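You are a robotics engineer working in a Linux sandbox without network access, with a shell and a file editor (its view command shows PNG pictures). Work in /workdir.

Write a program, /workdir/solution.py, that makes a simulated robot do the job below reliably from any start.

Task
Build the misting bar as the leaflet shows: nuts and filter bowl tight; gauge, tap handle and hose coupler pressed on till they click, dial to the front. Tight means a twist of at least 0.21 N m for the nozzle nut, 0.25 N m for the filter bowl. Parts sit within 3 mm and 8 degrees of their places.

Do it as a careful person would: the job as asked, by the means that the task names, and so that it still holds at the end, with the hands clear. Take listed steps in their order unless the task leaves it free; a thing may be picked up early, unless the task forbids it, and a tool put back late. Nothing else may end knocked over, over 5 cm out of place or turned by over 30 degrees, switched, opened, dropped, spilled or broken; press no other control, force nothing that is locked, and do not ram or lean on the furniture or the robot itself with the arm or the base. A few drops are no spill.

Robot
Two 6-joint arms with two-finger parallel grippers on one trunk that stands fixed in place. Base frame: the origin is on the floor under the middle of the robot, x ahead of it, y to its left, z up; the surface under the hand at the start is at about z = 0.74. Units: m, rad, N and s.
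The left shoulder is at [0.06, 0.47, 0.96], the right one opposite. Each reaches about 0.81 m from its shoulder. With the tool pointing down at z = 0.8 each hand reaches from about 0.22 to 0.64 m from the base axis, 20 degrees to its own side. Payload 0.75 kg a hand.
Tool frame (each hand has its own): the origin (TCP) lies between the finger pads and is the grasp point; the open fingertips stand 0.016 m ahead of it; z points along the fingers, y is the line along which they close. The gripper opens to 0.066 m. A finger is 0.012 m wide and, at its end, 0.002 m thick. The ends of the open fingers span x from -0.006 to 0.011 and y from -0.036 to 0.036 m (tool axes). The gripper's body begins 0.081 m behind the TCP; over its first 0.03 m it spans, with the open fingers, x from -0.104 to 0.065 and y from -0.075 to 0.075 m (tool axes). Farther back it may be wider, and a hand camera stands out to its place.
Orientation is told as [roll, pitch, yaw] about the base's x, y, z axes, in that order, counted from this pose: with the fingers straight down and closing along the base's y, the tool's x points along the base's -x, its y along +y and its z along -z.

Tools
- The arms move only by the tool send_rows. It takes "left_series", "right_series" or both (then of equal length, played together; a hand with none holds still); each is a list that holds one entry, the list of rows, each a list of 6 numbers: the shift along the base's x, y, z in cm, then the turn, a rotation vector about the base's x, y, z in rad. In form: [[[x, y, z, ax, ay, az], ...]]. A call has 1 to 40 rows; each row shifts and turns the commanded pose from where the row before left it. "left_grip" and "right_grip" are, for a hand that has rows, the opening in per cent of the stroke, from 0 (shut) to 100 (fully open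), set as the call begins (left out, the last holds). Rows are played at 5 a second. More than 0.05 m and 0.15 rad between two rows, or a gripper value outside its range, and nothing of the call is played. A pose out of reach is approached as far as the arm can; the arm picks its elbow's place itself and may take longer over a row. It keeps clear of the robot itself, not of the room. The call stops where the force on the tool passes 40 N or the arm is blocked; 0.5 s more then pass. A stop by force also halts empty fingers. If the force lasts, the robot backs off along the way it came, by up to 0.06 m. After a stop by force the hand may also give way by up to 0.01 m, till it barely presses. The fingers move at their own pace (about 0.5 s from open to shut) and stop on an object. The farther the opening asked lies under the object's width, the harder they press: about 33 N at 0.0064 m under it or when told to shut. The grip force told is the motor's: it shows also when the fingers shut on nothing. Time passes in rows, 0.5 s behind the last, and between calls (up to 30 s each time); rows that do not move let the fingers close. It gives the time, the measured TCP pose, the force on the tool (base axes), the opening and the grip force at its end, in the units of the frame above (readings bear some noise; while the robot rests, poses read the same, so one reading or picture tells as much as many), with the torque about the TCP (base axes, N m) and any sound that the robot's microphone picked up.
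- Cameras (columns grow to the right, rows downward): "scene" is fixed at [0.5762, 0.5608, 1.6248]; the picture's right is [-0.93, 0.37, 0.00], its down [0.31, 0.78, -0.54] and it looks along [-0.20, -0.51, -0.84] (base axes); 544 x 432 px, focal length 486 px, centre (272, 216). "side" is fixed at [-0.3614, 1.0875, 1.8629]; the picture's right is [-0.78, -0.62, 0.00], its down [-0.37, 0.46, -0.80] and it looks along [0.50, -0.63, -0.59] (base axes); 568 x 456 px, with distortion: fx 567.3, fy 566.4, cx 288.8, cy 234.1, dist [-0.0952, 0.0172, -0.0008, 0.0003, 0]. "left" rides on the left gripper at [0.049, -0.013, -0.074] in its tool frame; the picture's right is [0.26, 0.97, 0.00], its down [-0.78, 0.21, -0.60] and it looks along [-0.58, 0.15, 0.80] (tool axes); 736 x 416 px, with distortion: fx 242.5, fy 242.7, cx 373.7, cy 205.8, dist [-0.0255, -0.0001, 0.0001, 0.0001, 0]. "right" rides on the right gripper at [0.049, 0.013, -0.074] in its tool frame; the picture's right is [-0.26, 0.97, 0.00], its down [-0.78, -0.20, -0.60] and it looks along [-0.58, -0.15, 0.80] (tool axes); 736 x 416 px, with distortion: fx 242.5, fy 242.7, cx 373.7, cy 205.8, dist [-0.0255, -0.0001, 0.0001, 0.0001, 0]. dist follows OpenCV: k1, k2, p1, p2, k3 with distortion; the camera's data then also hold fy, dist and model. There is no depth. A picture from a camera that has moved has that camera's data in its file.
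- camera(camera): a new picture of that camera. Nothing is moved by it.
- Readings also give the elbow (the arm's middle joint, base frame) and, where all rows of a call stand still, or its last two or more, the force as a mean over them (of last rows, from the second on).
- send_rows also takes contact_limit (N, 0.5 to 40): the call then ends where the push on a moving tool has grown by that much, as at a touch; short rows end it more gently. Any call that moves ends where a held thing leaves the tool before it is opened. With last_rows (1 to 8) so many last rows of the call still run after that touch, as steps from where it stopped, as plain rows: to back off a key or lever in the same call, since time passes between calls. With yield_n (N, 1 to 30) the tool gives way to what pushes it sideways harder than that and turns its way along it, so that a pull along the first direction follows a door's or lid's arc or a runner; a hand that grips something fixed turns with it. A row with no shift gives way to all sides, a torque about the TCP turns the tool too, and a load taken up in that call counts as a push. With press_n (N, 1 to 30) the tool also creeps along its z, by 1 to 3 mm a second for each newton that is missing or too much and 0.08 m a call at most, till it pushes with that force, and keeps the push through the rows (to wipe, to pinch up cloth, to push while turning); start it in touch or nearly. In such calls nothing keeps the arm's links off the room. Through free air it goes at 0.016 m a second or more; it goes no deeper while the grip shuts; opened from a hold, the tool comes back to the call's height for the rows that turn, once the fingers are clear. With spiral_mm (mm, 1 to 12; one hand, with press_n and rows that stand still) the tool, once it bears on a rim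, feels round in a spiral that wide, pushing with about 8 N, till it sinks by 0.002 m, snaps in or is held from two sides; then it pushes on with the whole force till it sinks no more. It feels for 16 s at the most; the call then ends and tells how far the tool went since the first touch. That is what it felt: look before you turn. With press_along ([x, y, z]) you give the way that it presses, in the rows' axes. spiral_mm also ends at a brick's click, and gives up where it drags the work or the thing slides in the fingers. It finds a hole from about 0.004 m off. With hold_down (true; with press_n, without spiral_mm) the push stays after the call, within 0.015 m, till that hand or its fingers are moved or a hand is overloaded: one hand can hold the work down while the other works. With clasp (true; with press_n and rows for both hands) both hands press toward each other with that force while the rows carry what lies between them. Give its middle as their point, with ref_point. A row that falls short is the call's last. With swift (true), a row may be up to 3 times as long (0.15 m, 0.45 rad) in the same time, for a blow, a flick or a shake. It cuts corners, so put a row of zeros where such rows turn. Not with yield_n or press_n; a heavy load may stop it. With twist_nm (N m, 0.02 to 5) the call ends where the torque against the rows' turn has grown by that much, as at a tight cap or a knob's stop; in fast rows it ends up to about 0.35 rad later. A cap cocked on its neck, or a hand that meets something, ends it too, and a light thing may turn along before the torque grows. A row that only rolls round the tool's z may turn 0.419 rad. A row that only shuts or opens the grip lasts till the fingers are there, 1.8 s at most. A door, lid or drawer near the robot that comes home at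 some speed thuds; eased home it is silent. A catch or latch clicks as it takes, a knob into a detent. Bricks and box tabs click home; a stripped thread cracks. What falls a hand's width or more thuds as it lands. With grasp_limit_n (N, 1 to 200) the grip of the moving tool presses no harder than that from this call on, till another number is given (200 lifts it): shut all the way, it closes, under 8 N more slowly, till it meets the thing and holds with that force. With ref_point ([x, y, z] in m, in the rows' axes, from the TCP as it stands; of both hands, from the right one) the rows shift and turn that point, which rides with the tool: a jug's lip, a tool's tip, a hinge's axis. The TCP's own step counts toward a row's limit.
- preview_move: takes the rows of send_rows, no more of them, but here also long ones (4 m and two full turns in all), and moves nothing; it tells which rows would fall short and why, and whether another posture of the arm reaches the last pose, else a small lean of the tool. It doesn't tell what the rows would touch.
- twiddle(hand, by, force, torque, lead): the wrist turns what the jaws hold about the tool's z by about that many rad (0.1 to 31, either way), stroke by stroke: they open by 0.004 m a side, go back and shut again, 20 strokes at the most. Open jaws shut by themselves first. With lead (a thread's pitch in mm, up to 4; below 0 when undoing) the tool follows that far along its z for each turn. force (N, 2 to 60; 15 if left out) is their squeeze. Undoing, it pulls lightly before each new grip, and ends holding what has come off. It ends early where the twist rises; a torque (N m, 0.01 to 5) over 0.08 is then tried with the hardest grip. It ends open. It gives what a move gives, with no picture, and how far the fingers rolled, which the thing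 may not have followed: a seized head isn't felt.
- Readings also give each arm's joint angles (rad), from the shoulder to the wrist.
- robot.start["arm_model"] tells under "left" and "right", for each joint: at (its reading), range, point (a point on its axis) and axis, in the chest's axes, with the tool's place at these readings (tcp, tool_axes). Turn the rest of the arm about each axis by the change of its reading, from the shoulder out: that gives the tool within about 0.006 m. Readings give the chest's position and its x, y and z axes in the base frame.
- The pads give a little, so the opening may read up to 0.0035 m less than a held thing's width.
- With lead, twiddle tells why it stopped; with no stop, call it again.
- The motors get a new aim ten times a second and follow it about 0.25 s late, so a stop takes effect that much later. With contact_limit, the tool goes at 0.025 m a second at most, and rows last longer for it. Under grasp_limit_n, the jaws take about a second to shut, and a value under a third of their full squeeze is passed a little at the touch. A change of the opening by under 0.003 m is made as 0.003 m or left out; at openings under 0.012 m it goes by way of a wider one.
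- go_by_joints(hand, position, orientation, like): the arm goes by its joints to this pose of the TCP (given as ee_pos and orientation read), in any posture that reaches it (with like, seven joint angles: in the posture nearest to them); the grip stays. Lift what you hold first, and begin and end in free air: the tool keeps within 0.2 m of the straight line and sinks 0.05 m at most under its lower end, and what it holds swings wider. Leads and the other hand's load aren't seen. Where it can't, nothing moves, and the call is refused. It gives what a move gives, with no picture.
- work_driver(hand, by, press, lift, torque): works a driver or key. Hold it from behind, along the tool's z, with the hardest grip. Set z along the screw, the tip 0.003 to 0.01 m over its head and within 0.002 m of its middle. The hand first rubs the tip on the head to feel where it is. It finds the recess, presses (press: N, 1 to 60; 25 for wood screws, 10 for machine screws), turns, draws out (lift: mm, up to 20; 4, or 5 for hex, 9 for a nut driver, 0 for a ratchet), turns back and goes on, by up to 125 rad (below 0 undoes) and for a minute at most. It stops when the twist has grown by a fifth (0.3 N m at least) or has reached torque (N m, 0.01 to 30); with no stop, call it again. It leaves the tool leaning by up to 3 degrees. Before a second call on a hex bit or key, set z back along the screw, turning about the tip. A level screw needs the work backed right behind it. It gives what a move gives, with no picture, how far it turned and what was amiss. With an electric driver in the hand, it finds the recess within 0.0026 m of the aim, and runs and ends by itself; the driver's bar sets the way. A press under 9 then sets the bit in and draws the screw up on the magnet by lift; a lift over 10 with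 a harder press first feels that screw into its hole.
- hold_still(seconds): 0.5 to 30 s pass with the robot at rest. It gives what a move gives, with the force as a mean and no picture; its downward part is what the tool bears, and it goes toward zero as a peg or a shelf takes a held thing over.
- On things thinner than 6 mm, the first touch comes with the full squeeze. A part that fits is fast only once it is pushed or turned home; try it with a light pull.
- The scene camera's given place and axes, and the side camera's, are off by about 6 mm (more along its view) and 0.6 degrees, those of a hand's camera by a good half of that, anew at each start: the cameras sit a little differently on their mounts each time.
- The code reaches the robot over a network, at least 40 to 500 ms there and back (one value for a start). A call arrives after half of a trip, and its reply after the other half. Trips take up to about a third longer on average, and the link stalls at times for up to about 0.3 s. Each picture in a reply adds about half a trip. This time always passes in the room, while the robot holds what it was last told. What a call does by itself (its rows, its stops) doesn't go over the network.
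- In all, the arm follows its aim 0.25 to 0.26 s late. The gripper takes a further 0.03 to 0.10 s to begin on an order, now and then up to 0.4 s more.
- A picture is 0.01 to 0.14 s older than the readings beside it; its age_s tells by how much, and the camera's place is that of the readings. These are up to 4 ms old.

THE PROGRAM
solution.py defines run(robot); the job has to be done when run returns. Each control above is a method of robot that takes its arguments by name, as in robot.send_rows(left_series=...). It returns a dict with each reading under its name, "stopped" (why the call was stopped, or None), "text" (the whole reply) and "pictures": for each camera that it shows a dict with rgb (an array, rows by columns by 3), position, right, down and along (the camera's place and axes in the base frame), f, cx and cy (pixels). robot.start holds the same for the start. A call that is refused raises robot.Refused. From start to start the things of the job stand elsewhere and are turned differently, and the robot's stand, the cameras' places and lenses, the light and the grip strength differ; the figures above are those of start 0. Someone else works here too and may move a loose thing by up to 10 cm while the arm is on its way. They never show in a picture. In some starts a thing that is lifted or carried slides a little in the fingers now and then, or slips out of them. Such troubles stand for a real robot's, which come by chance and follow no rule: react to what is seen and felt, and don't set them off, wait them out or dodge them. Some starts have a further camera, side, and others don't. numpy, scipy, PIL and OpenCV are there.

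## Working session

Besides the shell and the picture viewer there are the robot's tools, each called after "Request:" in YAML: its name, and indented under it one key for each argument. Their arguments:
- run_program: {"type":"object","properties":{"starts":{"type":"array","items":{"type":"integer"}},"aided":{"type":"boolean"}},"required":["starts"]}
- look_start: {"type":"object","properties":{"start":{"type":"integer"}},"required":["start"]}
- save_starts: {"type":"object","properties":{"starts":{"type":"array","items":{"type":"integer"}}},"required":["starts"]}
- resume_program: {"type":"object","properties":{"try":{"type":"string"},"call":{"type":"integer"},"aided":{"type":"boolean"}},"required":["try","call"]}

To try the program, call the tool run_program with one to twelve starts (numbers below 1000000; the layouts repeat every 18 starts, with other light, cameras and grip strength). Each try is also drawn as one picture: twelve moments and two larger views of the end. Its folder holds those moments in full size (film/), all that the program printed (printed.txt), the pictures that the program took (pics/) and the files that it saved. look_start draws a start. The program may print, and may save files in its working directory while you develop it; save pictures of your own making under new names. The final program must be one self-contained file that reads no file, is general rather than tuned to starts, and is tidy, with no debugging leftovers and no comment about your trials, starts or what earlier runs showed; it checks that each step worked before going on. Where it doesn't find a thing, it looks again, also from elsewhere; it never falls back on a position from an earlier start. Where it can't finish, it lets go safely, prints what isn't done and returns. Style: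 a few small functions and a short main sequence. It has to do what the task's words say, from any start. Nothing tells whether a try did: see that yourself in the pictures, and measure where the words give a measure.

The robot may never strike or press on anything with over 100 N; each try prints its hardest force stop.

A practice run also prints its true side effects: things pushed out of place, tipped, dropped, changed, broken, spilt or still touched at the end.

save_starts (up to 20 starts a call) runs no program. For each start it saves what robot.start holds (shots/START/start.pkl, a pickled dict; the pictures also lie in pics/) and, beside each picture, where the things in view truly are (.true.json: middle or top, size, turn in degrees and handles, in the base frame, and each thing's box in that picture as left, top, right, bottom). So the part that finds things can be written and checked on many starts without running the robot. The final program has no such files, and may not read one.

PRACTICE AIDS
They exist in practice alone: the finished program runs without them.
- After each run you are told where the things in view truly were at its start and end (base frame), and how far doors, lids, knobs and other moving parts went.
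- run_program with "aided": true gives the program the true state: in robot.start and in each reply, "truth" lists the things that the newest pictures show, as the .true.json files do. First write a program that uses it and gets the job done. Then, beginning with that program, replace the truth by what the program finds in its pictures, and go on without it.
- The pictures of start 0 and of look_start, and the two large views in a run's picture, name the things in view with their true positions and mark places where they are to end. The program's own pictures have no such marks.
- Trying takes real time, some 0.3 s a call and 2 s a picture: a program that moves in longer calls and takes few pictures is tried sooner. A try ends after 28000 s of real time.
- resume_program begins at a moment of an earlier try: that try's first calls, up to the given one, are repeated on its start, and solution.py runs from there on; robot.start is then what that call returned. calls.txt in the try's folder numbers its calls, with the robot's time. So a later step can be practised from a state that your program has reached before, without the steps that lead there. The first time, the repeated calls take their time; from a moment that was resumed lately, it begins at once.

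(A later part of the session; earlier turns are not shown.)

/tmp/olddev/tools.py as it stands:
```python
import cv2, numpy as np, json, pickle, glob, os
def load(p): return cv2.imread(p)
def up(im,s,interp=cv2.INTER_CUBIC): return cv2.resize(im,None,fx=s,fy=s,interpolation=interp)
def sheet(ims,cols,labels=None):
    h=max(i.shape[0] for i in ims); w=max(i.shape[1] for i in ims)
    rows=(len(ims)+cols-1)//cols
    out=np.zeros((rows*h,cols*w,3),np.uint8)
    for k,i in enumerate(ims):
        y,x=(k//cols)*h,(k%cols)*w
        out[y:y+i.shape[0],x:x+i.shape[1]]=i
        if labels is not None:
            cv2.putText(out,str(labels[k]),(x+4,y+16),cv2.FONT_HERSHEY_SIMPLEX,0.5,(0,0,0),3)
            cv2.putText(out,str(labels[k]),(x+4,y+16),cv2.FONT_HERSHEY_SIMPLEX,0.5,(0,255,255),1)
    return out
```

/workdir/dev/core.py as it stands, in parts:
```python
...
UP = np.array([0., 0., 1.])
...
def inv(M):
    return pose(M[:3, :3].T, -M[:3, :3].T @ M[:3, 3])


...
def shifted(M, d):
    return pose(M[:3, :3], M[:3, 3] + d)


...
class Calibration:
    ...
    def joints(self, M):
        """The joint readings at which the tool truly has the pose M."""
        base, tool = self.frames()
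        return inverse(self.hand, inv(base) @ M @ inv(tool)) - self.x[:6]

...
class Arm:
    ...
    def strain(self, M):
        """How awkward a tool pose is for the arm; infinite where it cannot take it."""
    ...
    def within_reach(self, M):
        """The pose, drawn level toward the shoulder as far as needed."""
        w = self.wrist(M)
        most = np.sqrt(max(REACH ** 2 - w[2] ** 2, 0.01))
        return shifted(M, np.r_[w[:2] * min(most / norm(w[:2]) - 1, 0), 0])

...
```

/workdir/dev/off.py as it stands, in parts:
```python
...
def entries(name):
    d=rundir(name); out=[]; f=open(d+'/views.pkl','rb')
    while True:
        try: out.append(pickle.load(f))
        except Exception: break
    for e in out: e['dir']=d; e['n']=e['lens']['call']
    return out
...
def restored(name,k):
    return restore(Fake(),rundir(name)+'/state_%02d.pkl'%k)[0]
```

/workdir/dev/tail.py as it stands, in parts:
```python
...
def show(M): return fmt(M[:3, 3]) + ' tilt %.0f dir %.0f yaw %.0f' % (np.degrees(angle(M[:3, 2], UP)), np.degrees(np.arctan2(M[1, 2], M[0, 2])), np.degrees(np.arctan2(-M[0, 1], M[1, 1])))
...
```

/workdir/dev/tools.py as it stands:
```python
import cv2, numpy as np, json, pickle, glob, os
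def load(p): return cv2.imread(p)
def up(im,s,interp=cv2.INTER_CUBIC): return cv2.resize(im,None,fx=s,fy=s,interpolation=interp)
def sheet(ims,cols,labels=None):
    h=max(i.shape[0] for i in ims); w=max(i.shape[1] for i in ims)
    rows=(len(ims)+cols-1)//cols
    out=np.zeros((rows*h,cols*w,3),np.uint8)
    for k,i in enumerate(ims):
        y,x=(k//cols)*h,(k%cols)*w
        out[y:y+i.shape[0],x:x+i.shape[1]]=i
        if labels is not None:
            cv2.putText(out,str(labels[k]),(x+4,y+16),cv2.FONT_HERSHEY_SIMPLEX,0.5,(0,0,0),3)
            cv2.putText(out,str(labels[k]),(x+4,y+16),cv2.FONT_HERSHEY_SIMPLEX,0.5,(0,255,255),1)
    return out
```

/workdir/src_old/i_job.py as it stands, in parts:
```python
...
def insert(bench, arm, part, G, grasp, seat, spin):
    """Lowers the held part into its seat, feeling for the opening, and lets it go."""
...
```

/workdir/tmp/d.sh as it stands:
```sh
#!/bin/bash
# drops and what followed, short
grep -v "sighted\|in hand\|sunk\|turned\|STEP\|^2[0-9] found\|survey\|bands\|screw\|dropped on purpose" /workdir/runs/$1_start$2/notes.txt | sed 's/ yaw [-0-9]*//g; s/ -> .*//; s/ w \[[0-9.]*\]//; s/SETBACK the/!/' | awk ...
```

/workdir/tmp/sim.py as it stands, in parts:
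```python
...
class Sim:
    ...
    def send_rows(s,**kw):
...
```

```bash
cd /workdir; grep -v "^2[0-9] found" runs/041_start1012/notes.txt | tail -16 | cut -c1-170; tail -32 runs/041_start1012/trace.txt | head -20| cut -c1-200; for s in 1013 1016 1014; do echo; tmp/d.sh 041 $s; done
```

```text
71    sunk, left [0.2]
74    sighted 0.85 True [0.3 -0.0 0.5 2.1 -8.6 -0.0] z [40.4]
74 == STEP 1 tip strainer real 220 cpu 87
74 tip strainer direct left cost 0.2 lean 12 w [18.9] [-135.0 439.2 0.0] tilt 0 dir -40 yaw -15 -> [0.1 154.1 42.0] tilt 0 dir -78 yaw -0
82    way 21 True [39 39 39 39 39 39 39 39 45 45 45 45 39 39 39 39 39 57 81 81 81]
87 DROP at [77.1 182.2 88.0]
87 SETBACK the left arm was stopped: dropped on purpose
94    sighted 0.00 0.0 [-0.0 0.0 0.7 -4.5 -0.9 0.0] z [40.6]
94 found tip strainer 148 [83.9 179.7 5.9] tilt 80 dir 151 yaw -29
94 tip strainer detour left cost 9.4 lean 64 w [18.9] [83.9 179.7 5.9] tilt 80 dir 151 yaw 153 -> [-165.4 159.4 3.5] tilt 50 dir -60 yaw -60
103    way 33 True [148 148 148 52 58 70 76 76 76 76 76 76 75 68 62 43 36 41 40 40 39 38 37 37 36 36 41 41 41 41 40 40 40]
107 SETBACK the left hand does not get to its place
116    sighted 0.00 0.0 [-0.0 0.0 -1.4 -3.0 -1.3 0.0] z [38.5]
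116 found tip strainer 94 [129.0 188.2 -2.0] tilt 79 dir -89 yaw 91
116 SETBACK no grasp gets at the tip strainer
116 ABORT setbacks real 364 cpu 181
94 ## tip strainer detour left cost 9.4 lean 64 w [18.9] [83.9 179.7 5.9] tilt 80 dir 151 yaw 153 -> [-165.4 159.4 3.5] tilt 50 dir -60 yaw -60
95 l 27  e [0.4 0.7 1.3] [-3 -2 4] z 52.9 w 29.0 F [-0.2 -0.6 0.1] T [0.03 0.07 -0.04] 
96    look bar 0.68 478 [0.3 -0.0] [0.5] cam 0.69
96    fit tip strainer share 0.72 gain 0.45 good 0.89 [-0.4 -0.5 -0.1] [3 5 3]
97 l 3  e [-0.3 -0.3 0.4] [-5 -5 -1] z 30.7 w 29.0 F [-3.5 1.6 0.2] T [0.02 0.09 -0.01] 
98    look bar 0.59 366 [0.4 0.1] [2.0] cam 0.64
98    fit tip strainer share 0.69 gain 0.44 good 0.91 [-0.2 0.1 -0.1] [2 3 1]
99 l 1  e [1.4 0.6 0.3] [-4 -1 2] z 19.6 w 29.0 F [-2.6 1.5 2.4] T [0.05 0.05 -0.07] 
100 l 1  e [-0.1 0.7 -0.4] [1 3 6] z 20.4 w 29.0 F [-1.2 -0.1 -0.1] T [0.05 0.05 -0.01] 
101 l 2  e [1.0 -0.5 0.8] [-2 -2 -1] z 11.7 w 29.0 F [-2.3 1.0 1.5] T [0.02 0.09 -0.01] 
102 l 2  e [0.6 -0.1 0.9] [-1 -1 -1] z 11.6 w 17.8 F [-3.7 2.2 2.5] T [0.01 0.06 -0.03] 
103 l 4  e [0.9 0.1 1.1] [-2 -1 5] z 45.5 w 17.8 F [-0.1 0.7 -2.5] T [-0.02 -0.10 0.06] 
103 ##    way 33 True [148 148 148 52 58 70 76 76 76 76 76 76 75 68 62 43 36 41 40 40 39 38 37 37 36 36 41 41 41 41 40 40 40]
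104 l 42  e [-215.9 -48.6 -113.7] [-258 708 2414] z 149.0 w 17.8 F [-0.3 -0.1 -2.6] T [-0.06 -0.04 0.05] left hand out of reach, approached as far as the arm can: row 4 (row 4: joint 6 at its end (1 i
105 l 42  e [-216.8 -48.1 -115.5] [-261 712 2415] z 150.7 w 17.8 F [1.1 -0.1 -0.5] T [0.02 0.07 -0.04] 
106 l 33  e [-313.3 -71.7 -189.6] [290 -761 -2442] z 220.9 w 17.8 F [-2.9 1.2 -0.5] T [-0.08 -0.07 0.02] left hand out of reach, approached as far as the arm can: row 9 (row 9: the arm is stretched; s
107 l 26  e [-314.9 -72.2 -186.0] [289 -770 -2454] z 217.2 w 17.8 F [1.5 -0.8 0.6] T [0.05 0.05 0.03] left hand out of reach, approached as far as the arm can: row 1 (row 1: the arm is stretched; shor
107 ## SETBACK the left hand does not get to its place
108 l 3  e [-314.9 -72.3 -184.7] [287 -771 -2457] z 215.9 w 17.8 F [1.8 -1.2 -0.1] T [0.03 0.06 -0.01] 
109 l 23  e [-98.0 -23.3 -161.2] [-84 356 1099] z 222.8 w 17.8 F [-1.7 0.2 -1.3] T [-0.01 -0.04 -0.02] left hand out of reach, approached as far as the arm can: row 1 (row 1: the arm is stretched; sho

26 tip strainer direct left cost 0.0 lean 0 [15.0 393.2 0.0] tilt 0 dir -150
34    way 17 True [39 39 39 39 39 39 39 39 39 39 39 39 39 63 81 81 81]
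50 tip strainer direct left cost 0.1 lean 0 [86.2 337.0 0.0] tilt 0 dir -163
58    way 19 True [38 44 50 50 50 56 80 86 86 86 68 38 38 38 38 62 80 80 80]
63 DROP at [84.6 155.5 81.0]
70 found tip strainer 206 [86.7 154.8 0.0] tilt 0 dir -169
70 tip strainer direct left cost 0.2 lean 12 [86.7 154.8 0.0] tilt 0 dir -169
80    way 15 True [36 36 66 78 78 78 78 78 36 36 36 66 78 78 78]
94 tip strainer direct left cost 1.2 lean 0 [55.2 285.0 2.7] tilt 0 dir -137
102    way 18 True [40 40 64 88 88 88 88 82 64 46 40 40 40 40 64 76 76 76]
107 DROP at [95.3 176.9 91.6]
114 found tip strainer 204 [90.2 179.9 0.0] tilt 0 dir -155
122    way 16 True [37 37 49 85 85 85 85 79 43 37 37 37 67 79 79 79]
145    way 20 True [40 52 76 82 82 82 52 40 40 40 40 40 40 40 40 40 64 76 76 76]
162 orange nozzle direct left cost 0.0 lean 0 [-165.9 313.9 0.0] tilt 0 dir -105
170    way 13 True [39 39 45 45 45 45 45 39 39 75 87 87 87]
175 DROP at [74.1 160.6 80.5]
182 found orange nozzle 185 [69.9 161.1 0.0] tilt 0 dir -119
182 orange nozzle direct left cost 0.2 lean 12 [69.9 161.1 0.0] tilt 0 dir -119
191    way 17 True [38 38 62 80 80 80 80 80 74 44 38 38 38 74 86 86 86]
202 blue nozzle direct left cost 0.0 lean 0 [-159.0 251.9 0.0] tilt 0 dir 1
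211    way 15 True [39 39 39 39 39 39 39 39 39 39 39 75 87 87 87]
216 DROP at [91.0 181.1 98.6]
216 ABORT setbacks real 366 cpu 121

30 found tip strainer 110 [-154.4 302.8 5.5] tilt 79 dir 158
30 tip strainer direct left cost 0.0 lean 0 [-190.1 317.0 0.0] tilt 0 dir -35
38    way 14 True [38 38 38 38 38 44 44 44 44 44 56 80 80 80]
43 DROP at [71.2 188.9 81.1]
50 found tip strainer 205 [67.2 191.3 0.0] tilt 0 dir -154
50 tip strainer direct left cost 0.2 lean 12 [67.2 191.3 0.0] tilt 0 dir -154
58    way 14 True [37 49 79 79 79 79 73 43 43 43 67 79 79 79]
75 tip strainer direct left cost 0.2 lean 12 [-187.1 392.2 0.0] tilt 0 dir -19
83    way 20 True [39 39 39 39 39 39 39 39 39 45 45 45 39 39 39 39 57 81 81 81]
89 DROP at [101.9 182.7 102.0]
96 found tip strainer 147 [105.8 180.0 5.5] tilt 79 dir 150
96 tip strainer direct left cost 6.0 lean 57 [105.8 180.0 5.5] tilt 79 dir 150
104    way 57 True [40 40 41 41 41 41 41 41 47 47 53 53 59 59 65 71 77 77 77 78 78 78 78 78 78 78 78 77 77 76 75 69 68 6
129    way 22 True [43 43 43 43 43 43 43 43 43 43 37 37 37 37 37 37 37 37 67 79 79 79]
137 DROP at [90.2 199.2 100.9]
144 found tip strainer 192 [89.1 199.5 0.0] tilt 0 dir -176
153    way 20 True [38 38 38 44 62 86 86 86 86 86 86 62 38 38 38 38 38 80 80 80]
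177    way 25 True [38 37 37 36 41 40 40 39 38 37 36 36 41 41 41 41 41 36 37 45 47 53 77 77 77]
192 orange nozzle direct left cost 0.0 lean 0 [-69.8 434.2 0.0] tilt 0 dir -118
202    way 18 True [39 45 45 45 39 39 39 39 39 45 45 45 45 45 75 87 87 87]
207 DROP at [79.6 174.6 89.0]
207 ABORT setbacks real 362 cpu 107

22 tip strainer direct left cost 0.0 lean 0 [-189.3 262.9 0.0] tilt 0 dir -5
31    way 13 True [37 37 49 49 49 43 37 37 37 55 79 79 79]
36 DROP at [94.5 156.3 106.1]
43 found tip strainer 167 [100.1 154.7 5.5] tilt 79 dir 152
43 tip strainer direct left cost 5.9 lean 64 [100.1 154.7 5.5] tilt 79 dir 152
52    way 17 True [41 40 45 56 61 67 72 72 72 72 61 45 46 58 76 76 76]
68 tip strainer direct left cost 0.3 lean 12 [-170.1 362.0 0.0] tilt 0 dir -22
78    way 18 True [37 43 43 43 49 49 49 49 49 37 37 37 37 37 67 79 79 79]
105 tip strainer direct left cost 0.4 lean 12 [-132.0 254.9 0.0] tilt 0 dir 4
114    way 19 True [36 36 36 36 36 36 36 36 36 36 36 36 36 36 36 66 78 78 78]
119 DROP at [67.5 207.2 90.9]
126 found tip strainer 208 [66.4 207.8 0.0] tilt 0 dir -170
135    way 18 True [38 44 50 80 86 92 92 92 86 80 44 38 38 38 44 80 80 80]
157    way 18 True [40 43 39 43 40 38 42 41 40 39 39 39 40 40 40 76 76 76]
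162 DROP at [89.2 176.9 79.4]
169 found tip strainer 83 [88.2 178.8 5.6] tilt 79 dir -62
169 tip strainer detour left cost 12.3 lean 103 [88.2 178.8 5.6] tilt 79 dir -62
180    way 19 True [40 40 40 70 88 88 87 87 86 79 67 60 60 59 59 58 58 39 39]
194 ! tip strainer is not where it was seen
194 ABORT setbacks real 422 cpu 188
```

```bash
cd /workdir; grep "^104 " runs/041_start1012/trace.txt | cut -c90-700; python - <<'E'
import sys; sys.path.insert(0,'/workdir/dev')
from off import *
st=pickle.load(open('/workdir/shots/4/start.pkl','rb')); print([j['range'] for j in st['arm_model']['left']['joints']] if 'joints' in st['arm_model']['left'] else st['arm_model']['left'])
b=restored('041_1012',1); arm=b.arms[0]
e=[e for e in entries('041_1012') if e['n']==98][0]; T=e['C']@inv(arm.calibration.mount); print(show(T))
for z in (.012,.045,.08,.11,.14,.17):
    M=arm.within_reach(shifted(T,UP*(z-T[2,3]))); print(z,arm.calibration.joints(M).round(2),round(arm.strain(M),1))
E
```

```text
.06 -0.04 0.05] left hand out of reach, approached as far as the arm can: row 4 (row 4: joint 6 at its end (1 is at the shoulder); short by 0.011 m and 0.017 rad)
{'at': [0.67073, -0.03211, 0.0, 1.65876, -0.0007, 1.52961, 0.66811], 'range': [[-3.05433, 3.05433], [-1.81514, 1.22173], [0.0, 0.0], [0.03491, 3.10669], [-3.05433, 3.05433], [-1.8326, 2.19911], [-3.05433, 3.05433]], 'point': [[0.06, 0.47, -0.048], [0.06, 0.47, 0.0], [0.06, 0.47, 0.0], [0.0991, 0.439, 0.3018], [0.2555, 0.3149, 0.2906], [0.3337, 0.2528, 0.285], [0.3326, 0.2538, 0.1802]], 'axis': [[0.0, 0.0, -1.0], [0.6216, 0.7833, 0.0], [0.0, 0.0, 0.0], [0.6216, 0.7833, 0.0], [-0.7821, 0.6206, 0.0559], [0.6216, 0.7833, 0.0007], [0.0111, -0.0097, 0.9999]], 'slides': [False, False, False, False, False, False, False], 'tcp': [0.3316, 0.2547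, 0.0853], 'tool_axes': [[-0.9999, 0.0019, 0.0103], [0.002, 1.0, 0.0097], [-0.0103, 0.0097, -0.9999]]}
[55.3 203.7 41.0] tilt 159 dir -69 yaw 154
0.012 [-0.51  0.74  1.55 -0.39  0.61 -2.9 ] 2.0
0.045 [-0.51  0.67  1.55 -0.35  0.67 -2.94] 2.6
0.08 [-0.51  0.6   1.53 -0.32  0.75 -2.99] inf
0.11 [-0.51  0.55  1.51 -0.3   0.82 -3.02] inf
0.14 [-0.51  0.51  1.47 -0.28  0.89 -3.05] inf
0.17 [-0.51  0.47  1.43 -0.26  0.97 -3.08] inf
```

```bash
cd /workdir; grep -n "def trace" -A10 dev/tail.py | cut -c1-260; grep -h "out of reach" runs/0[34]*/trace.txt | sed 's/.*approached as far as the arm can: //' | cut -c1-150 | sed 's/[0-9]\+ (row [0-9]\+/N (/' | sed 's/row [0-9, ]*//; s/[0-9]\.[0-9]*/X/g' | sort | uniq -c | sort -rn | head -12; cat > solution.py <<'E'
def run(robot):
    def go(rows):
        r = robot.send_rows(left_series=[rows]); print(r['text'][:900]); print('POS', r['left_ee_pos'], r['left_orientation'], r['stopped']); print()
    print(robot.start['left_ee_pos'], robot.start['left_orientation'], robot.start['left_joint angles'])
    go([[0,0,3,0,0,0]]*4+[[-2,0,0,0,0,0]]*4+[[-2,0,0,0,0,-.12]]*4)
    go([[0,0,0,0,0,0]]*2)
    go([[-1,0,0,0,0,0]]*2)
    go([[0,0,0,0,0,.12]]*8+[[0,0,0,0,0,-.12]]*8+[[-2,0,0,0,0,0]]*2)
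    go([[0,0,0,0,0,0]]*2)
    go([[0,0,0,0,0,-.12]]*4)
E
```

```text
15:def trace(arm, rows, push):
16-    r = arm.reply; P = arm.calibration.true(arm.goal)
17-    extra = ' | '.join(l for l in r['text'].split('\n') if not l.startswith(('clock', 'left_', 'right_', 'chest', 'left joints', 'right joints', 'stops so far', 'taken')))
18-    tlog(arm.hand[0], rows, 'p%d' % push if push else '', 'e', fmt(arm.error(P)[:3]), fmt(arm.error(P)[3:], n=0), 'z %.1f' % (apply(arm.pose, PINCH)[2] * 1e3), 'w %.1f' % (arm.width * 1e3), 'F', fmt(arm.force, 1), 'T', fmt(arm.torque, 1, 2), extra[:200])
19-def note_look(bench, arm, view, share, met):
20-    dump('look', view, bar=bench.bar, parts=parts_of(bench), hand=arm.hand, read=arm.read, mount=arm.calibration.mount, width=arm.width)
21-    tlog('   look bar %.2f %d' % (share, met), fmt(bench.bar[:2, 3]), fmt(rotvec(bench.bar[:3, :3])[2]), 'cam %.2f' % view.share)
22-def picture_of(V, pts=(), s=2, roi=None):
23-    im = cv2.resize(np.clip(V.rgb[..., ::-1], 0, 255).astype(np.uint8), None, fx=s, fy=s, interpolation=cv2.INTER_CUBIC)
24-    for X, col in zip(pts, [(0, 255, 0), (255, 0, 255), (0, 255, 255)] * 9):
25-        for p in V.pixels(X): cv2.circle(im, tuple(np.round(((p + .5) * s - .5) * 8).astype(int).tolist()), 7, col, -1, cv2.LINE_AA, 3)
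     12 N (: the arm can't take that pose from this posture; short by X m and X rad)
      6 N (: the arm is stretched; short by X m and X rad)
      1 N (: joint 6 at its end (1 is at the shoulder); short by X m and X rad)
```

Request:
resume_program:
  try: "041_start1012"
  call: 103

```text
start 1012: the program ran to its end; ended at 267 s after 6 calls; force stops 0; side effects: mist strainer is still touched; picture: runs/042_start1012/film.png
truly, at the start (base frame, m): misting manifold middle [0.445, -0.03, 0.78], turned -90.0 degrees; tip strainer middle [0.31, 0.409, 0.762], turned 147.0 degrees; misting nozzle middle [0.269, 0.406, 0.76], turned 122.0 degrees; tip strainer middle [0.296, 0.283, 0.762], turned -10.0 degrees; misting nozzle middle [0.276, 0.359, 0.76], turned 93.0 degrees; tip strainer middle [0.296, 0.33, 0.762], turned -10.0 degrees; misting nozzle middle [0.535, 0.313, 0.76], turned -36.0 degrees; tip strainer middle [0.329, 0.223, 0.762], turned 79.0 degrees; misting nozzle middle [0.536, 0.203, 0.76], turned -18.0 degrees; sealing ring middle [0.415, -0.33, 0.759], turned -90.0 degrees; filter screen middle [0.454, -0.396, 0.775], turned -80.0 degrees; nozzle nut middle [0.273, 0.212, 0.761], turned 58.0 degrees; nozzle nut middle [0.38, 0.372, 0.761], turned -90.0 degrees; nozzle nut middle [0.44, 0.372, 0.761], turned -90.0 degrees; nozzle nut middle [0.5, 0.372, 0.761], turned -90.0 degrees; filter bowl middle [0.318, -0.261, 0.776], turned -177.0 degrees
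truly, at the end (base frame, m): misting manifold middle [0.445, -0.03, 0.78], turned -90.0 degrees; tip strainer middle [0.494, 0.15, 0.916], turned 55.0 degrees; misting nozzle middle [0.269, 0.406, 0.76], turned 122.0 degrees; tip strainer middle [0.296, 0.283, 0.762], turned -10.0 degrees; misting nozzle middle [0.276, 0.359, 0.76], turned 93.0 degrees; tip strainer middle [0.445, 0.182, 0.803], turned -10.0 degrees; misting nozzle middle [0.535, 0.313, 0.76], turned -36.0 degrees; tip strainer middle [0.329, 0.223, 0.762], turned 79.0 degrees; misting nozzle middle [0.536, 0.203, 0.76], turned -18.0 degrees; sealing ring middle [0.415, -0.33, 0.759], turned -90.0 degrees; filter screen middle [0.454, -0.396, 0.775], turned -80.0 degrees; nozzle nut middle [0.273, 0.212, 0.761], turned 58.0 degrees; nozzle nut middle [0.38, 0.372, 0.761], turned -90.0 degrees; nozzle nut middle [0.44, 0.372, 0.761], turned -90.0 degrees; nozzle nut middle [0.5, 0.372, 0.761], turned -90.0 degrees; filter bowl middle [0.318, -0.261, 0.776], turned -177.0 degrees
 [0.529, 0.447, 0.0, 1.477, 0.283, 0.939, 3.061]
left_elbow: [0.2177, 0.3781, 1.205]
left hand out of reach, approached as far as the arm can: row 1 (row 1: joint 6 at its end (1 is at the shoulder); short by 0.001 m and 0.122 rad)
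right_ee_pos: [0.3103, -0.5498, 1.0307]
right_orientation: [0.002, -0.004, -0.003]
right_contact_force: [-0.5, 0.2, 0.4]
right_ft_torque: [0.0, -0.01, 0.01]
right_grip_width: 0.0661
right_grip_force: 0.1
right_joint angles: [-0.311, -0.314, 0.0, 1.997, 0.003, 1.457, -0.309]
right_elbow: [0.0261, -0.4589, 1.264]
left joints allow a turn about the tool's z of: [6.109, 0.0]
chest position: [0.0001, 0.0, 0.9599]
chest axes: [[1.0, 0.0, 0.0
POS [0.4888, 0.1681, 0.9156] [0.253, 0.277, 2.705] None

clock: 265.1
left_ee_pos: [0.4887, 0.1681, 0.9158]
left_orientation: [0.253, 0.277, 2.705]
left_contact_force: [2.6, -1.9, -1.4]
left_mean force: [3.42, -1.87, -0.8]
left_ft_torque: [0.04, 0.08, -0.05]
left_grip_width: 0.0178
left_grip_force: 29.7
left_joint angles: [0.529, 0.445, 0.0, 1.477, 0.283, 0.939, 3.061]
left_elbow: [0.2177, 0.3781, 1.205]
right_ee_pos: [0.3103, -0.5498, 1.0307]
right_orientation: [0.002, -0.004, -0.003]
right_contact_force: [-0.2, -0.4, -0.9]
right_mean force: [-0.09, 0.17, 0.28]
right_ft_torque: [0.0, -0.04, 0.02]
right_grip_width: 0.0661
right_grip_force: 0.0
right_joint angles: [-0.311, -0.314, 0.0, 1.997, 0.003, 1.457, -0.309]
right_elbow: [0.0261, -0.4589, 1.264]
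left joints allow a turn about the tool's z of: [6.109, 0.0]
chest position: [0.0001, 0.0, 0.9599]
chest axes: [[1.0, 0.0, 0.0], [0.0, 1.0, 0.0], [0.0, 0.0, 1.0]]
POS [0.4887, 0.1681, 0.9158] [0.253, 0.277, 2.705] None

clock: 266.7
left_ee_pos: [0.4864, 0.1666, 0.9263]
left_orientation: [0.265, 0.293, 2.224]
left_contact_force: [-2.8, 0.7, 0.3]
left_ft_torque: [0.05, -0.02, 0.04]
left_grip_width: 0.0178
left_grip_force: 30.4
left_joint angles: [0.482, 0.52, 0.0, 1.319, 0.394, 1.178, 2.536]
left_elbow: [0.238, 0.3768, 1.1909]
right_ee_pos: [0.3103, -0.5498, 1.0307]
right_orientation: [0.002, -0.004, -0.003]
right_contact_force: [-0.7, 1.1, 0.3]
right_ft_torque: [0.0, -0.02, 0.0]
right_grip_width: 0.0661
right_grip_force: 0.1
right_joint angles: [-0.311, -0.314, 0.0, 1.997, 0.003, 1.457, -0.309]
right_elbow: [0.0261, -0.4589, 1.264]
left joints allow a turn about the tool's z of: [5.585, -0.524]
chest position: [0.0001, 0.0, 0.9599]
chest axes: [[1.0, 0.0, 0.0], [0.0, 1.0, 0.0], [0.0, 0.0, 1.0]]
POS [0.4864, 0.1666, 0.9263] [0.265, 0.293, 2.224] None
```

```bash
cd /workdir; grep -E "^(POS|clock|\[|left hand|left_joint)" runs/042_start1012/printed.txt | cut -c1-220; grep "^10[3-7] " runs/041_start1012/calls.txt; sed -n '103,108p' runs/041_start1012/calls.txt; grep -H "out of reach" runs/0[34]*/trace.txt | sed 's/z [0-9.]* w.*approached as far as the arm can: //; s/runs.//; s/.trace.txt//' | cut -c1-200
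```

```text
[0.4996, 0.1672, 0.8021] [0.245, 0.263, 2.712] [0.522, 0.661, 0.0, 1.518, 0.342, 0.709, 2.967]
clock: 261.1
left_joint angles: [0.513, 0.504, 0.0, 1.391, 0.281, 0.976, 3.058]
left hand out of reach, approached as far as the arm can: row 4 (row 4: joint 6 at its end (1 is at the shoulder); short by 0.011 m and 0.017 rad)
POS [0.5052, 0.1666, 0.9116] [0.253, 0.269, 2.705] None
clock: 262.1
left_joint angles: [0.513, 0.504, 0.0, 1.389, 0.281, 0.977, 3.058]
POS [0.5053, 0.1664, 0.9121] [0.253, 0.269, 2.705] None
clock: 263.2
left_joint angles: [0.527, 0.447, 0.0, 1.475, 0.281, 0.939, 3.061]
POS [0.4889, 0.168, 0.9157] [0.253, 0.277, 2.704] None
clock: 264.1
left_joint angles: [0.529, 0.447, 0.0, 1.477, 0.283, 0.939, 3.061]
left hand out of reach, approached as far as the arm can: row 1 (row 1: joint 6 at its end (1 is at the shoulder); short by 0.001 m and 0.122 rad)
POS [0.4888, 0.1681, 0.9156] [0.253, 0.277, 2.705] None
clock: 265.1
left_joint angles: [0.529, 0.445, 0.0, 1.477, 0.283, 0.939, 3.061]
POS [0.4887, 0.1681, 0.9158] [0.253, 0.277, 2.705] None
clock: 266.7
left_joint angles: [0.482, 0.52, 0.0, 1.319, 0.394, 1.178, 2.536]
POS [0.4864, 0.1666, 0.9263] [0.265, 0.293, 2.224] None
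103 259.6 s send_rows
104 261.6 s send_rows
105 262.7 s send_rows
106 265.2 s send_rows
107 266.1 s send_rows
103 259.6 s send_rows
104 261.6 s send_rows
105 262.7 s send_rows
106 265.2 s send_rows
107 266.1 s send_rows
108 267.3 s send_rows
030_start56:790 r 2  e [-0.8 0.0 -1.3] [1 3 -76] row 1 (row 1: the arm can't take that pose from this posture; short by 0.0 m and 0.07 rad)
030_start66:288 l 2  e [-0.1 -0.3 0.7] [3 -4 -51] row 1 (row 1: the arm can't take that pose from this posture; short by 0.0 m and 0.052 rad)
030_start66:520 l 2  e [0.1 -0.2 0.4] [9 -12 -31] row 1 (row 1: the arm can't take that pose from this posture; short by 0.0 m and 0.052 rad)
031_start74:803 r 2  e [0.0 -0.6 -1.4] [0 -2 -66] row 1 (row 1: the arm can't take that pose from this posture; short by 0.0 m and 0.07 rad)
031_start83:459 l 2  e [-0.9 -1.1 -0.3] [1 -3 -47] row 1 (row 1: the arm can't take that pose from this posture; short by 0.0 m and 0.052 rad)
031_start83:577 l 2  e [-0.9 -0.3 0.6] [18 -3 -60] row 1 (row 1: the arm can't take that pose from this posture; short by 0.0 m and 0.052 rad)
031_start83:761 r 2  e [0.7 -2.5 -1.1] [-3 28 -62] row 1 (row 1: the arm can't take that pose from this posture; short by 0.0 m and 0.07 rad)
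031_start84:500 l 2  e [-0.1 0.8 -1.1] [30 1 -54] row 1 (row 1: the arm can't take that pose from this posture; short by 0.0 m and 0.07 rad)
031_start86:708 r 2  e [0.6 -0.1 2.4] [25 14 -39] row 1 (row 1: the arm can't take that pose from this posture; short by 0.0 m and 0.052 rad)
036_start1010:709 r 2  e [-0.4 0.4 -1.6] [-1 1 -71] row 1 (row 1: the arm can't take that pose from this posture; short by 0.0 m and 0.07 rad)
038_start1008:304 l 2  e [1.1 0.1 -0.7] [11 -3 -59] row 1 (row 1: the arm is stretched; short by 0.0 m and 0.052 rad)
039_start1028:1028 r 2  e [-0.9 0.5 -1.3] [1 2 -73] row 1 (row 1: the arm can't take that pose from this posture; short by 0.0 m and 0.07 rad)
039_start1031:1557 r 2  e [0.0 1.2 1.6] [5 16 -73] row 1 (row 1: the arm can't take that pose from this posture; short by 0.0 m and 0.07 rad)
041_start1012:104 l 42  e [-215.9 -48.6 -113.7] [-258 708 2414] row 4 (row 4: joint 6 at its end (1 is at the shoulder); short by 0.011 m and 0.017 rad)
041_start1012:106 l 33  e [-313.3 -71.7 -189.6] [290 -761 -2442] row 9 (row 9: the arm is stretched; short by 0.008 m and 0.07 rad)
041_start1012:107 l 26  e [-314.9 -72.2 -186.0] [289 -770 -2454] row 1 (row 1: the arm is stretched; short by 0.019 m and 0.105 rad)
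041_start1012:109 l 23  e [-98.0 -23.3 -161.2] [-84 356 1099] row 1 (row 1: the arm is stretched; short by 0.017 m and 0.105 rad)
041_start1012:110 l 15  e [-98.7 -24.6 -166.7] [-85 359 1094] row 1 (row 1: the arm is stretched; short by 0.022 m and 0.087 rad)
041_start1012:112 l 7  e [-25.8 9.7 45.5] [-4 1 17] row 1 (row 1: the arm is stretched; short by 0.023 m and 0.087 rad)
```

```bash
cd /workdir; awk '$1>=169' runs/041_start1014/notes.txt | cut -c1-180; awk '$1>=169' runs/041_start1014/trace.txt | grep -v "##" | cut -c1-130; grep -E "^(9[6-9]|10[0-9]|11[0-2]) " runs/041_start1016/trace.txt | cut -c1-150
```

```text
169    sighted 0.00 0.0 [-0.0 -0.0 3.1 4.4 -1.6 -0.0] z [43.0]
169 found tip strainer 83 [88.2 178.8 5.6] tilt 79 dir -62 yaw 118
169 tip strainer detour left cost 12.3 lean 103 w [18.9] [88.2 178.8 5.6] tilt 79 dir -62 yaw -62 -> [-154.6 159.4 3.5] tilt 50 dir -120 yaw -120
180    way 19 True [40 40 40 70 88 88 87 87 86 79 67 60 60 59 59 58 58 39 39]
183    in hand 0.65 2 [-0.7 -0.2 1.0 -0.8 -0.9 -3.4]
189    sunk, left [0.3]
192 tip strainer direct left cost 0.9 lean 24 w [18.9] [-153.1 160.9 3.6] tilt 50 dir -121 yaw -121 -> [-0.6 38.9 42.0] tilt 0 dir 49 yaw -45
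194 SETBACK the tip strainer is not where it was seen
194 ABORT setbacks real 422 cpu 188
169    look bar 0.75 116 [-1.2 0.1] [-3.9] cam 0.89
169    fit tip strainer share 0.12 gain -0.84 good 0.03 [-0.0 -0.0 3.1] [4 -2 -0]
170 l 26  e [0.9 -0.8 2.1] [-4 3 -3] z 49.2 w 33.9 F [-0.6 -1.3 1.4] T [0.02 0.04 -0.02] 
171    look bar 0.53 91 [-0.2 0.6] [-0.8] cam 0.67
171    fit tip strainer share 0.71 gain 0.38 good 0.82 [0.5 0.2 -0.1] [-7 -4 -27]
172 l 3  e [0.4 -1.0 3.3] [-5 -3 -3] z 25.2 w 33.9 F [-4.9 2.6 0.9] T [0.01 -0.04 0.02] 
173 l 1  e [0.7 -0.4 2.4] [-2 -6 -1] z 26.1 w 33.9 F [0.1 -0.4 -2.0] T [-0.02 -0.08 0.03] 
174 l 1  e [-0.2 -0.8 2.3] [-5 -3 -2] z 26.2 w 33.9 F [4.3 -1.6 -1.3] T [0.01 0.06 -0.04] 
175    look bar 0.42 64 [-0.2 0.6] [-0.8] cam 0.58
175    fit tip strainer share 0.67 gain 0.45 good 0.89 [-0.2 -0.4 0.0] [-5 -3 9]
176 l 1  e [-1.4 -0.2 0.7] [2 5 -1] z 16.9 w 33.9 F [-5.1 3.5 0.2] T [-0.01 -0.08 0.04] 
177 l 1  e [-1.2 0.2 0.4] [-1 3 -2] z 17.2 w 33.9 F [4.7 -3.5 -1.7] T [0.06 0.03 -0.03] 
178 l 2  e [-0.0 -0.1 0.8] [1 -3 4] z 9.5 w 33.9 F [-4.8 3.1 0.8] T [0.03 -0.01 -0.02] 
179 l 2  e [-0.1 0.4 0.8] [1 -1 5] z 9.5 w 17.5 F [-3.6 2.0 1.2] T [0.02 0.04 -0.03] 
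180 l 4  e [0.1 0.2 2.2] [-4 -5 4] z 42.3 w 17.5 F [0.5 -0.1 -2.5] T [-0.04 -0.02 0.01] 
181 l 23  e [-0.3 0.0 -1.3] [1 1 -1] z 34.0 w 17.5 F [-1.1 0.7 2.3] T [0.00 0.06 -0.05] 
182 l 1  e [0.2 0.1 -1.0] [-0 -1 -1] z 29.8 w 17.5 F [-1.3 2.1 1.3] T [-0.04 0.03 -0.05] 
183    look bar 0.72 197 [-1.2 1.7] [-3.3] cam 0.76
183    fit tip strainer share 0.65 gain 0.41 good 0.69 [-0.8 -1.0 -0.1] [0 2 3]
183    fit tip strainer share 0.68 gain 0.42 good 0.70 [-0.7 -1.0 0.0] [13 -9 -1]
183    fit tip strainer share 0.65 gain 0.00 good 0.00 [0.0 0.0 0.0] [0 0 0]
184 l 1  e [0.3 0.6 -0.9] [1 -3 -0] z 24.8 w 17.5 F [-2.4 2.1 1.1] T [0.00 0.00 -0.04] 
185 l 1  e [0.5 -1.2 0.2] [3 0 2] z 23.6 w 17.5 F [0.7 -0.2 -0.9] T [0.03 0.03 -0.08] 
186 l 1  e [-0.9 0.2 -0.7] [2 3 -1] z 24.5 w 17.5 F [-1.4 1.5 0.0] T [-0.04 0.01 0.06] 
187 l 1  e [-0.9 0.2 -0.7] [2 3 1] z 24.6 w 17.5 F [0.7 -0.6 0.4] T [0.02 -0.01 0.00] 
188 l 3  e [0.2 -0.1 -0.6] [3 0 2] z 21.9 w 17.5 F [-0.6 0.6 0.7] T [0.00 -0.01 -0.05] 
189 l 3  e [0.3 -0.1 -0.3] [0 -4 1] z 19.1 w 17.5 F [-2.1 1.2 1.1] T [0.00 -0.02 -0.01] 
190 l 2  e [-0.9 1.6 -0.5] [5 -1 -4] z 19.3 w 33.5 F [-1.0 0.7 0.9] T [-0.01 0.03 -0.04] 
191 l 4  e [0.9 -0.5 0.0] [-1 -0 -2] z 49.3 w 33.5 F [3.3 -0.5 -1.6] T [0.02 -0.05 0.04] 
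192    look bar 0.77 264 [-0.6 1.1] [-0.8] cam 0.83
192    fit tip strainer share 0.19 gain 0.25 good 0.71 [1.8 1.4 -0.1] [5 -9 -7]
193 l 25  e [-0.2 0.7 -0.5] [2 -2 -1] z 60.0 w 33.5 F [-0.4 -0.1 1.5] T [0.05 0.02 0.07] 
194    look bar 0.76 311 [-0.4 -0.2] [2.5] cam 0.80
194    fit tip strainer share 0.07 gain -0.22 good 0.40 [-0.5 -0.1 -0.0] [-0 -0 -4]
96    look bar 0.60 80 [-1.0 0.3] [-3.4] cam 0.86
96    fit tip strainer share 0.09 gain -0.77 good 0.02 [0.0 0.0 -0.6] [-2 0 -0]
96 ##    sighted 0.00 0.0 [0.0 0.0 -0.6 -1.9 0.5 -0.0] z [39.3]
96 ## found tip strainer 147 [105.8 180.0 5.5] tilt 79 dir 150 yaw -30
96 ## tip strainer direct left cost 6.0 lean 57 w [18.9] [105.8 180.0 5.5] tilt 79 dir 150 yaw 153 -> [-0.5 154.1 42.0] tilt 0 dir -11 yaw -120
97 l 31  e [0.5 -0.4 1.5] [-5 -1 -0] z 51.4 w 28.9 F [1.1 0.4 1.0] T [0.00 0.04 -0.05] 
98    look bar 0.70 461 [0.6 -0.0] [0.2] cam 0.72
98    fit tip strainer share 0.68 gain 0.55 good 0.90 [-0.2 -1.0 -0.2] [5 8 -24]
99 l 3  e [-0.1 0.2 -0.1] [0 -1 0] z 30.8 w 28.9 F [-3.1 1.1 1.0] T [0.06 0.03 0.01] 
100    look bar 0.65 380 [0.2 0.2] [-0.3] cam 0.63
100    fit tip strainer share 0.67 gain 0.50 good 0.92 [-0.3 0.1 -0.1] [0 1 6]
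101 l 1  e [-0.3 -0.9 0.1] [-1 -4 8] z 19.8 w 28.9 F [-2.9 0.5 1.0] T [0.05 0.09 -0.08] 
102 l 2  e [0.0 1.0 -0.1] [-2 -1 2] z 12.8 w 28.9 F [-3.9 1.3 0.3] T [-0.04 0.07 -0.04] 
103 l 2  e [-1.5 1.5 0.6] [-1 1 2] z 12.1 w 17.3 F [-3.1 1.6 1.0] T [0.03 -0.09 0.02] 
104 l 4  e [-1.8 0.3 0.8] [-3 1 4] z 46.3 w 17.3 F [0.7 -0.4 -2.2] T [-0.05 -0.04 0.04] 
104 ##    way 57 True [40 40 41 41 41 41 41 41 47 47 53 53 59 59 65 71 77 77 77 78 78 78 78 78 78 78 78 77 77 76 75 69 68 67 66 66 65 58 57 56 56 55 5
105 l 59  e [48.3 -8.7 16.7] [-552 -657 -738] z 78.4 w 17.3 F [0.0 -0.4 1.0] T [0.04 -0.07 0.05] 
106 l 59  e [1.2 0.9 1.8] [-2 -7 1] z 93.3 w 17.3 F [-3.4 1.1 1.3] T [-0.05 -0.03 0.01] 
107 l 1  e [-0.1 0.8 0.9] [-3 1 -1] z 90.3 w 17.3 F [0.5 -0.9 0.9] T [-0.04 0.05 -0.03] 
108    look bar 0.66 299 [0.2 0.1] [0.1] cam 0.78
108    fit tip strainer share 0.53 gain 0.40 good 0.83 [0.1 0.4 -1.5] [-2 0 0]
108    fit tip strainer share 0.59 gain 0.41 good 0.82 [0.4 0.9 -0.3] [-82 40 1]
108 ##    in hand 0.53 2 [1.5 -0.1 0.5 -0.4 -2.3 0.6]
108    fit tip strainer share 0.53 gain 0.00 good 0.00 [0.0 0.0 0.0] [0 0 0]
109 l 1  e [0.6 0.0 1.8] [-1 -7 -0] z 85.9 w 17.3 F [-3.4 0.3 0.8] T [0.02 -0.08 0.07] 
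110 l 1  e [0.4 -0.4 0.0] [-3 1 1] z 87.6 w 17.3 F [5.1 -0.8 -1.2] T [-0.04 0.10 -0.04] 
111 l 3  e [-0.0 -0.5 0.2] [-4 -0 1] z 84.5 w 17.3 F [-3.5 0.9 1.1] T [0.01 0.08 -0.08] 
112 l 3  e [0.7 -0.0 2.1] [1 -3 1] z 79.7 w 17.3 F [-2.5 0.1 1.2] T [0.01 -0.03 -0.02] 
```

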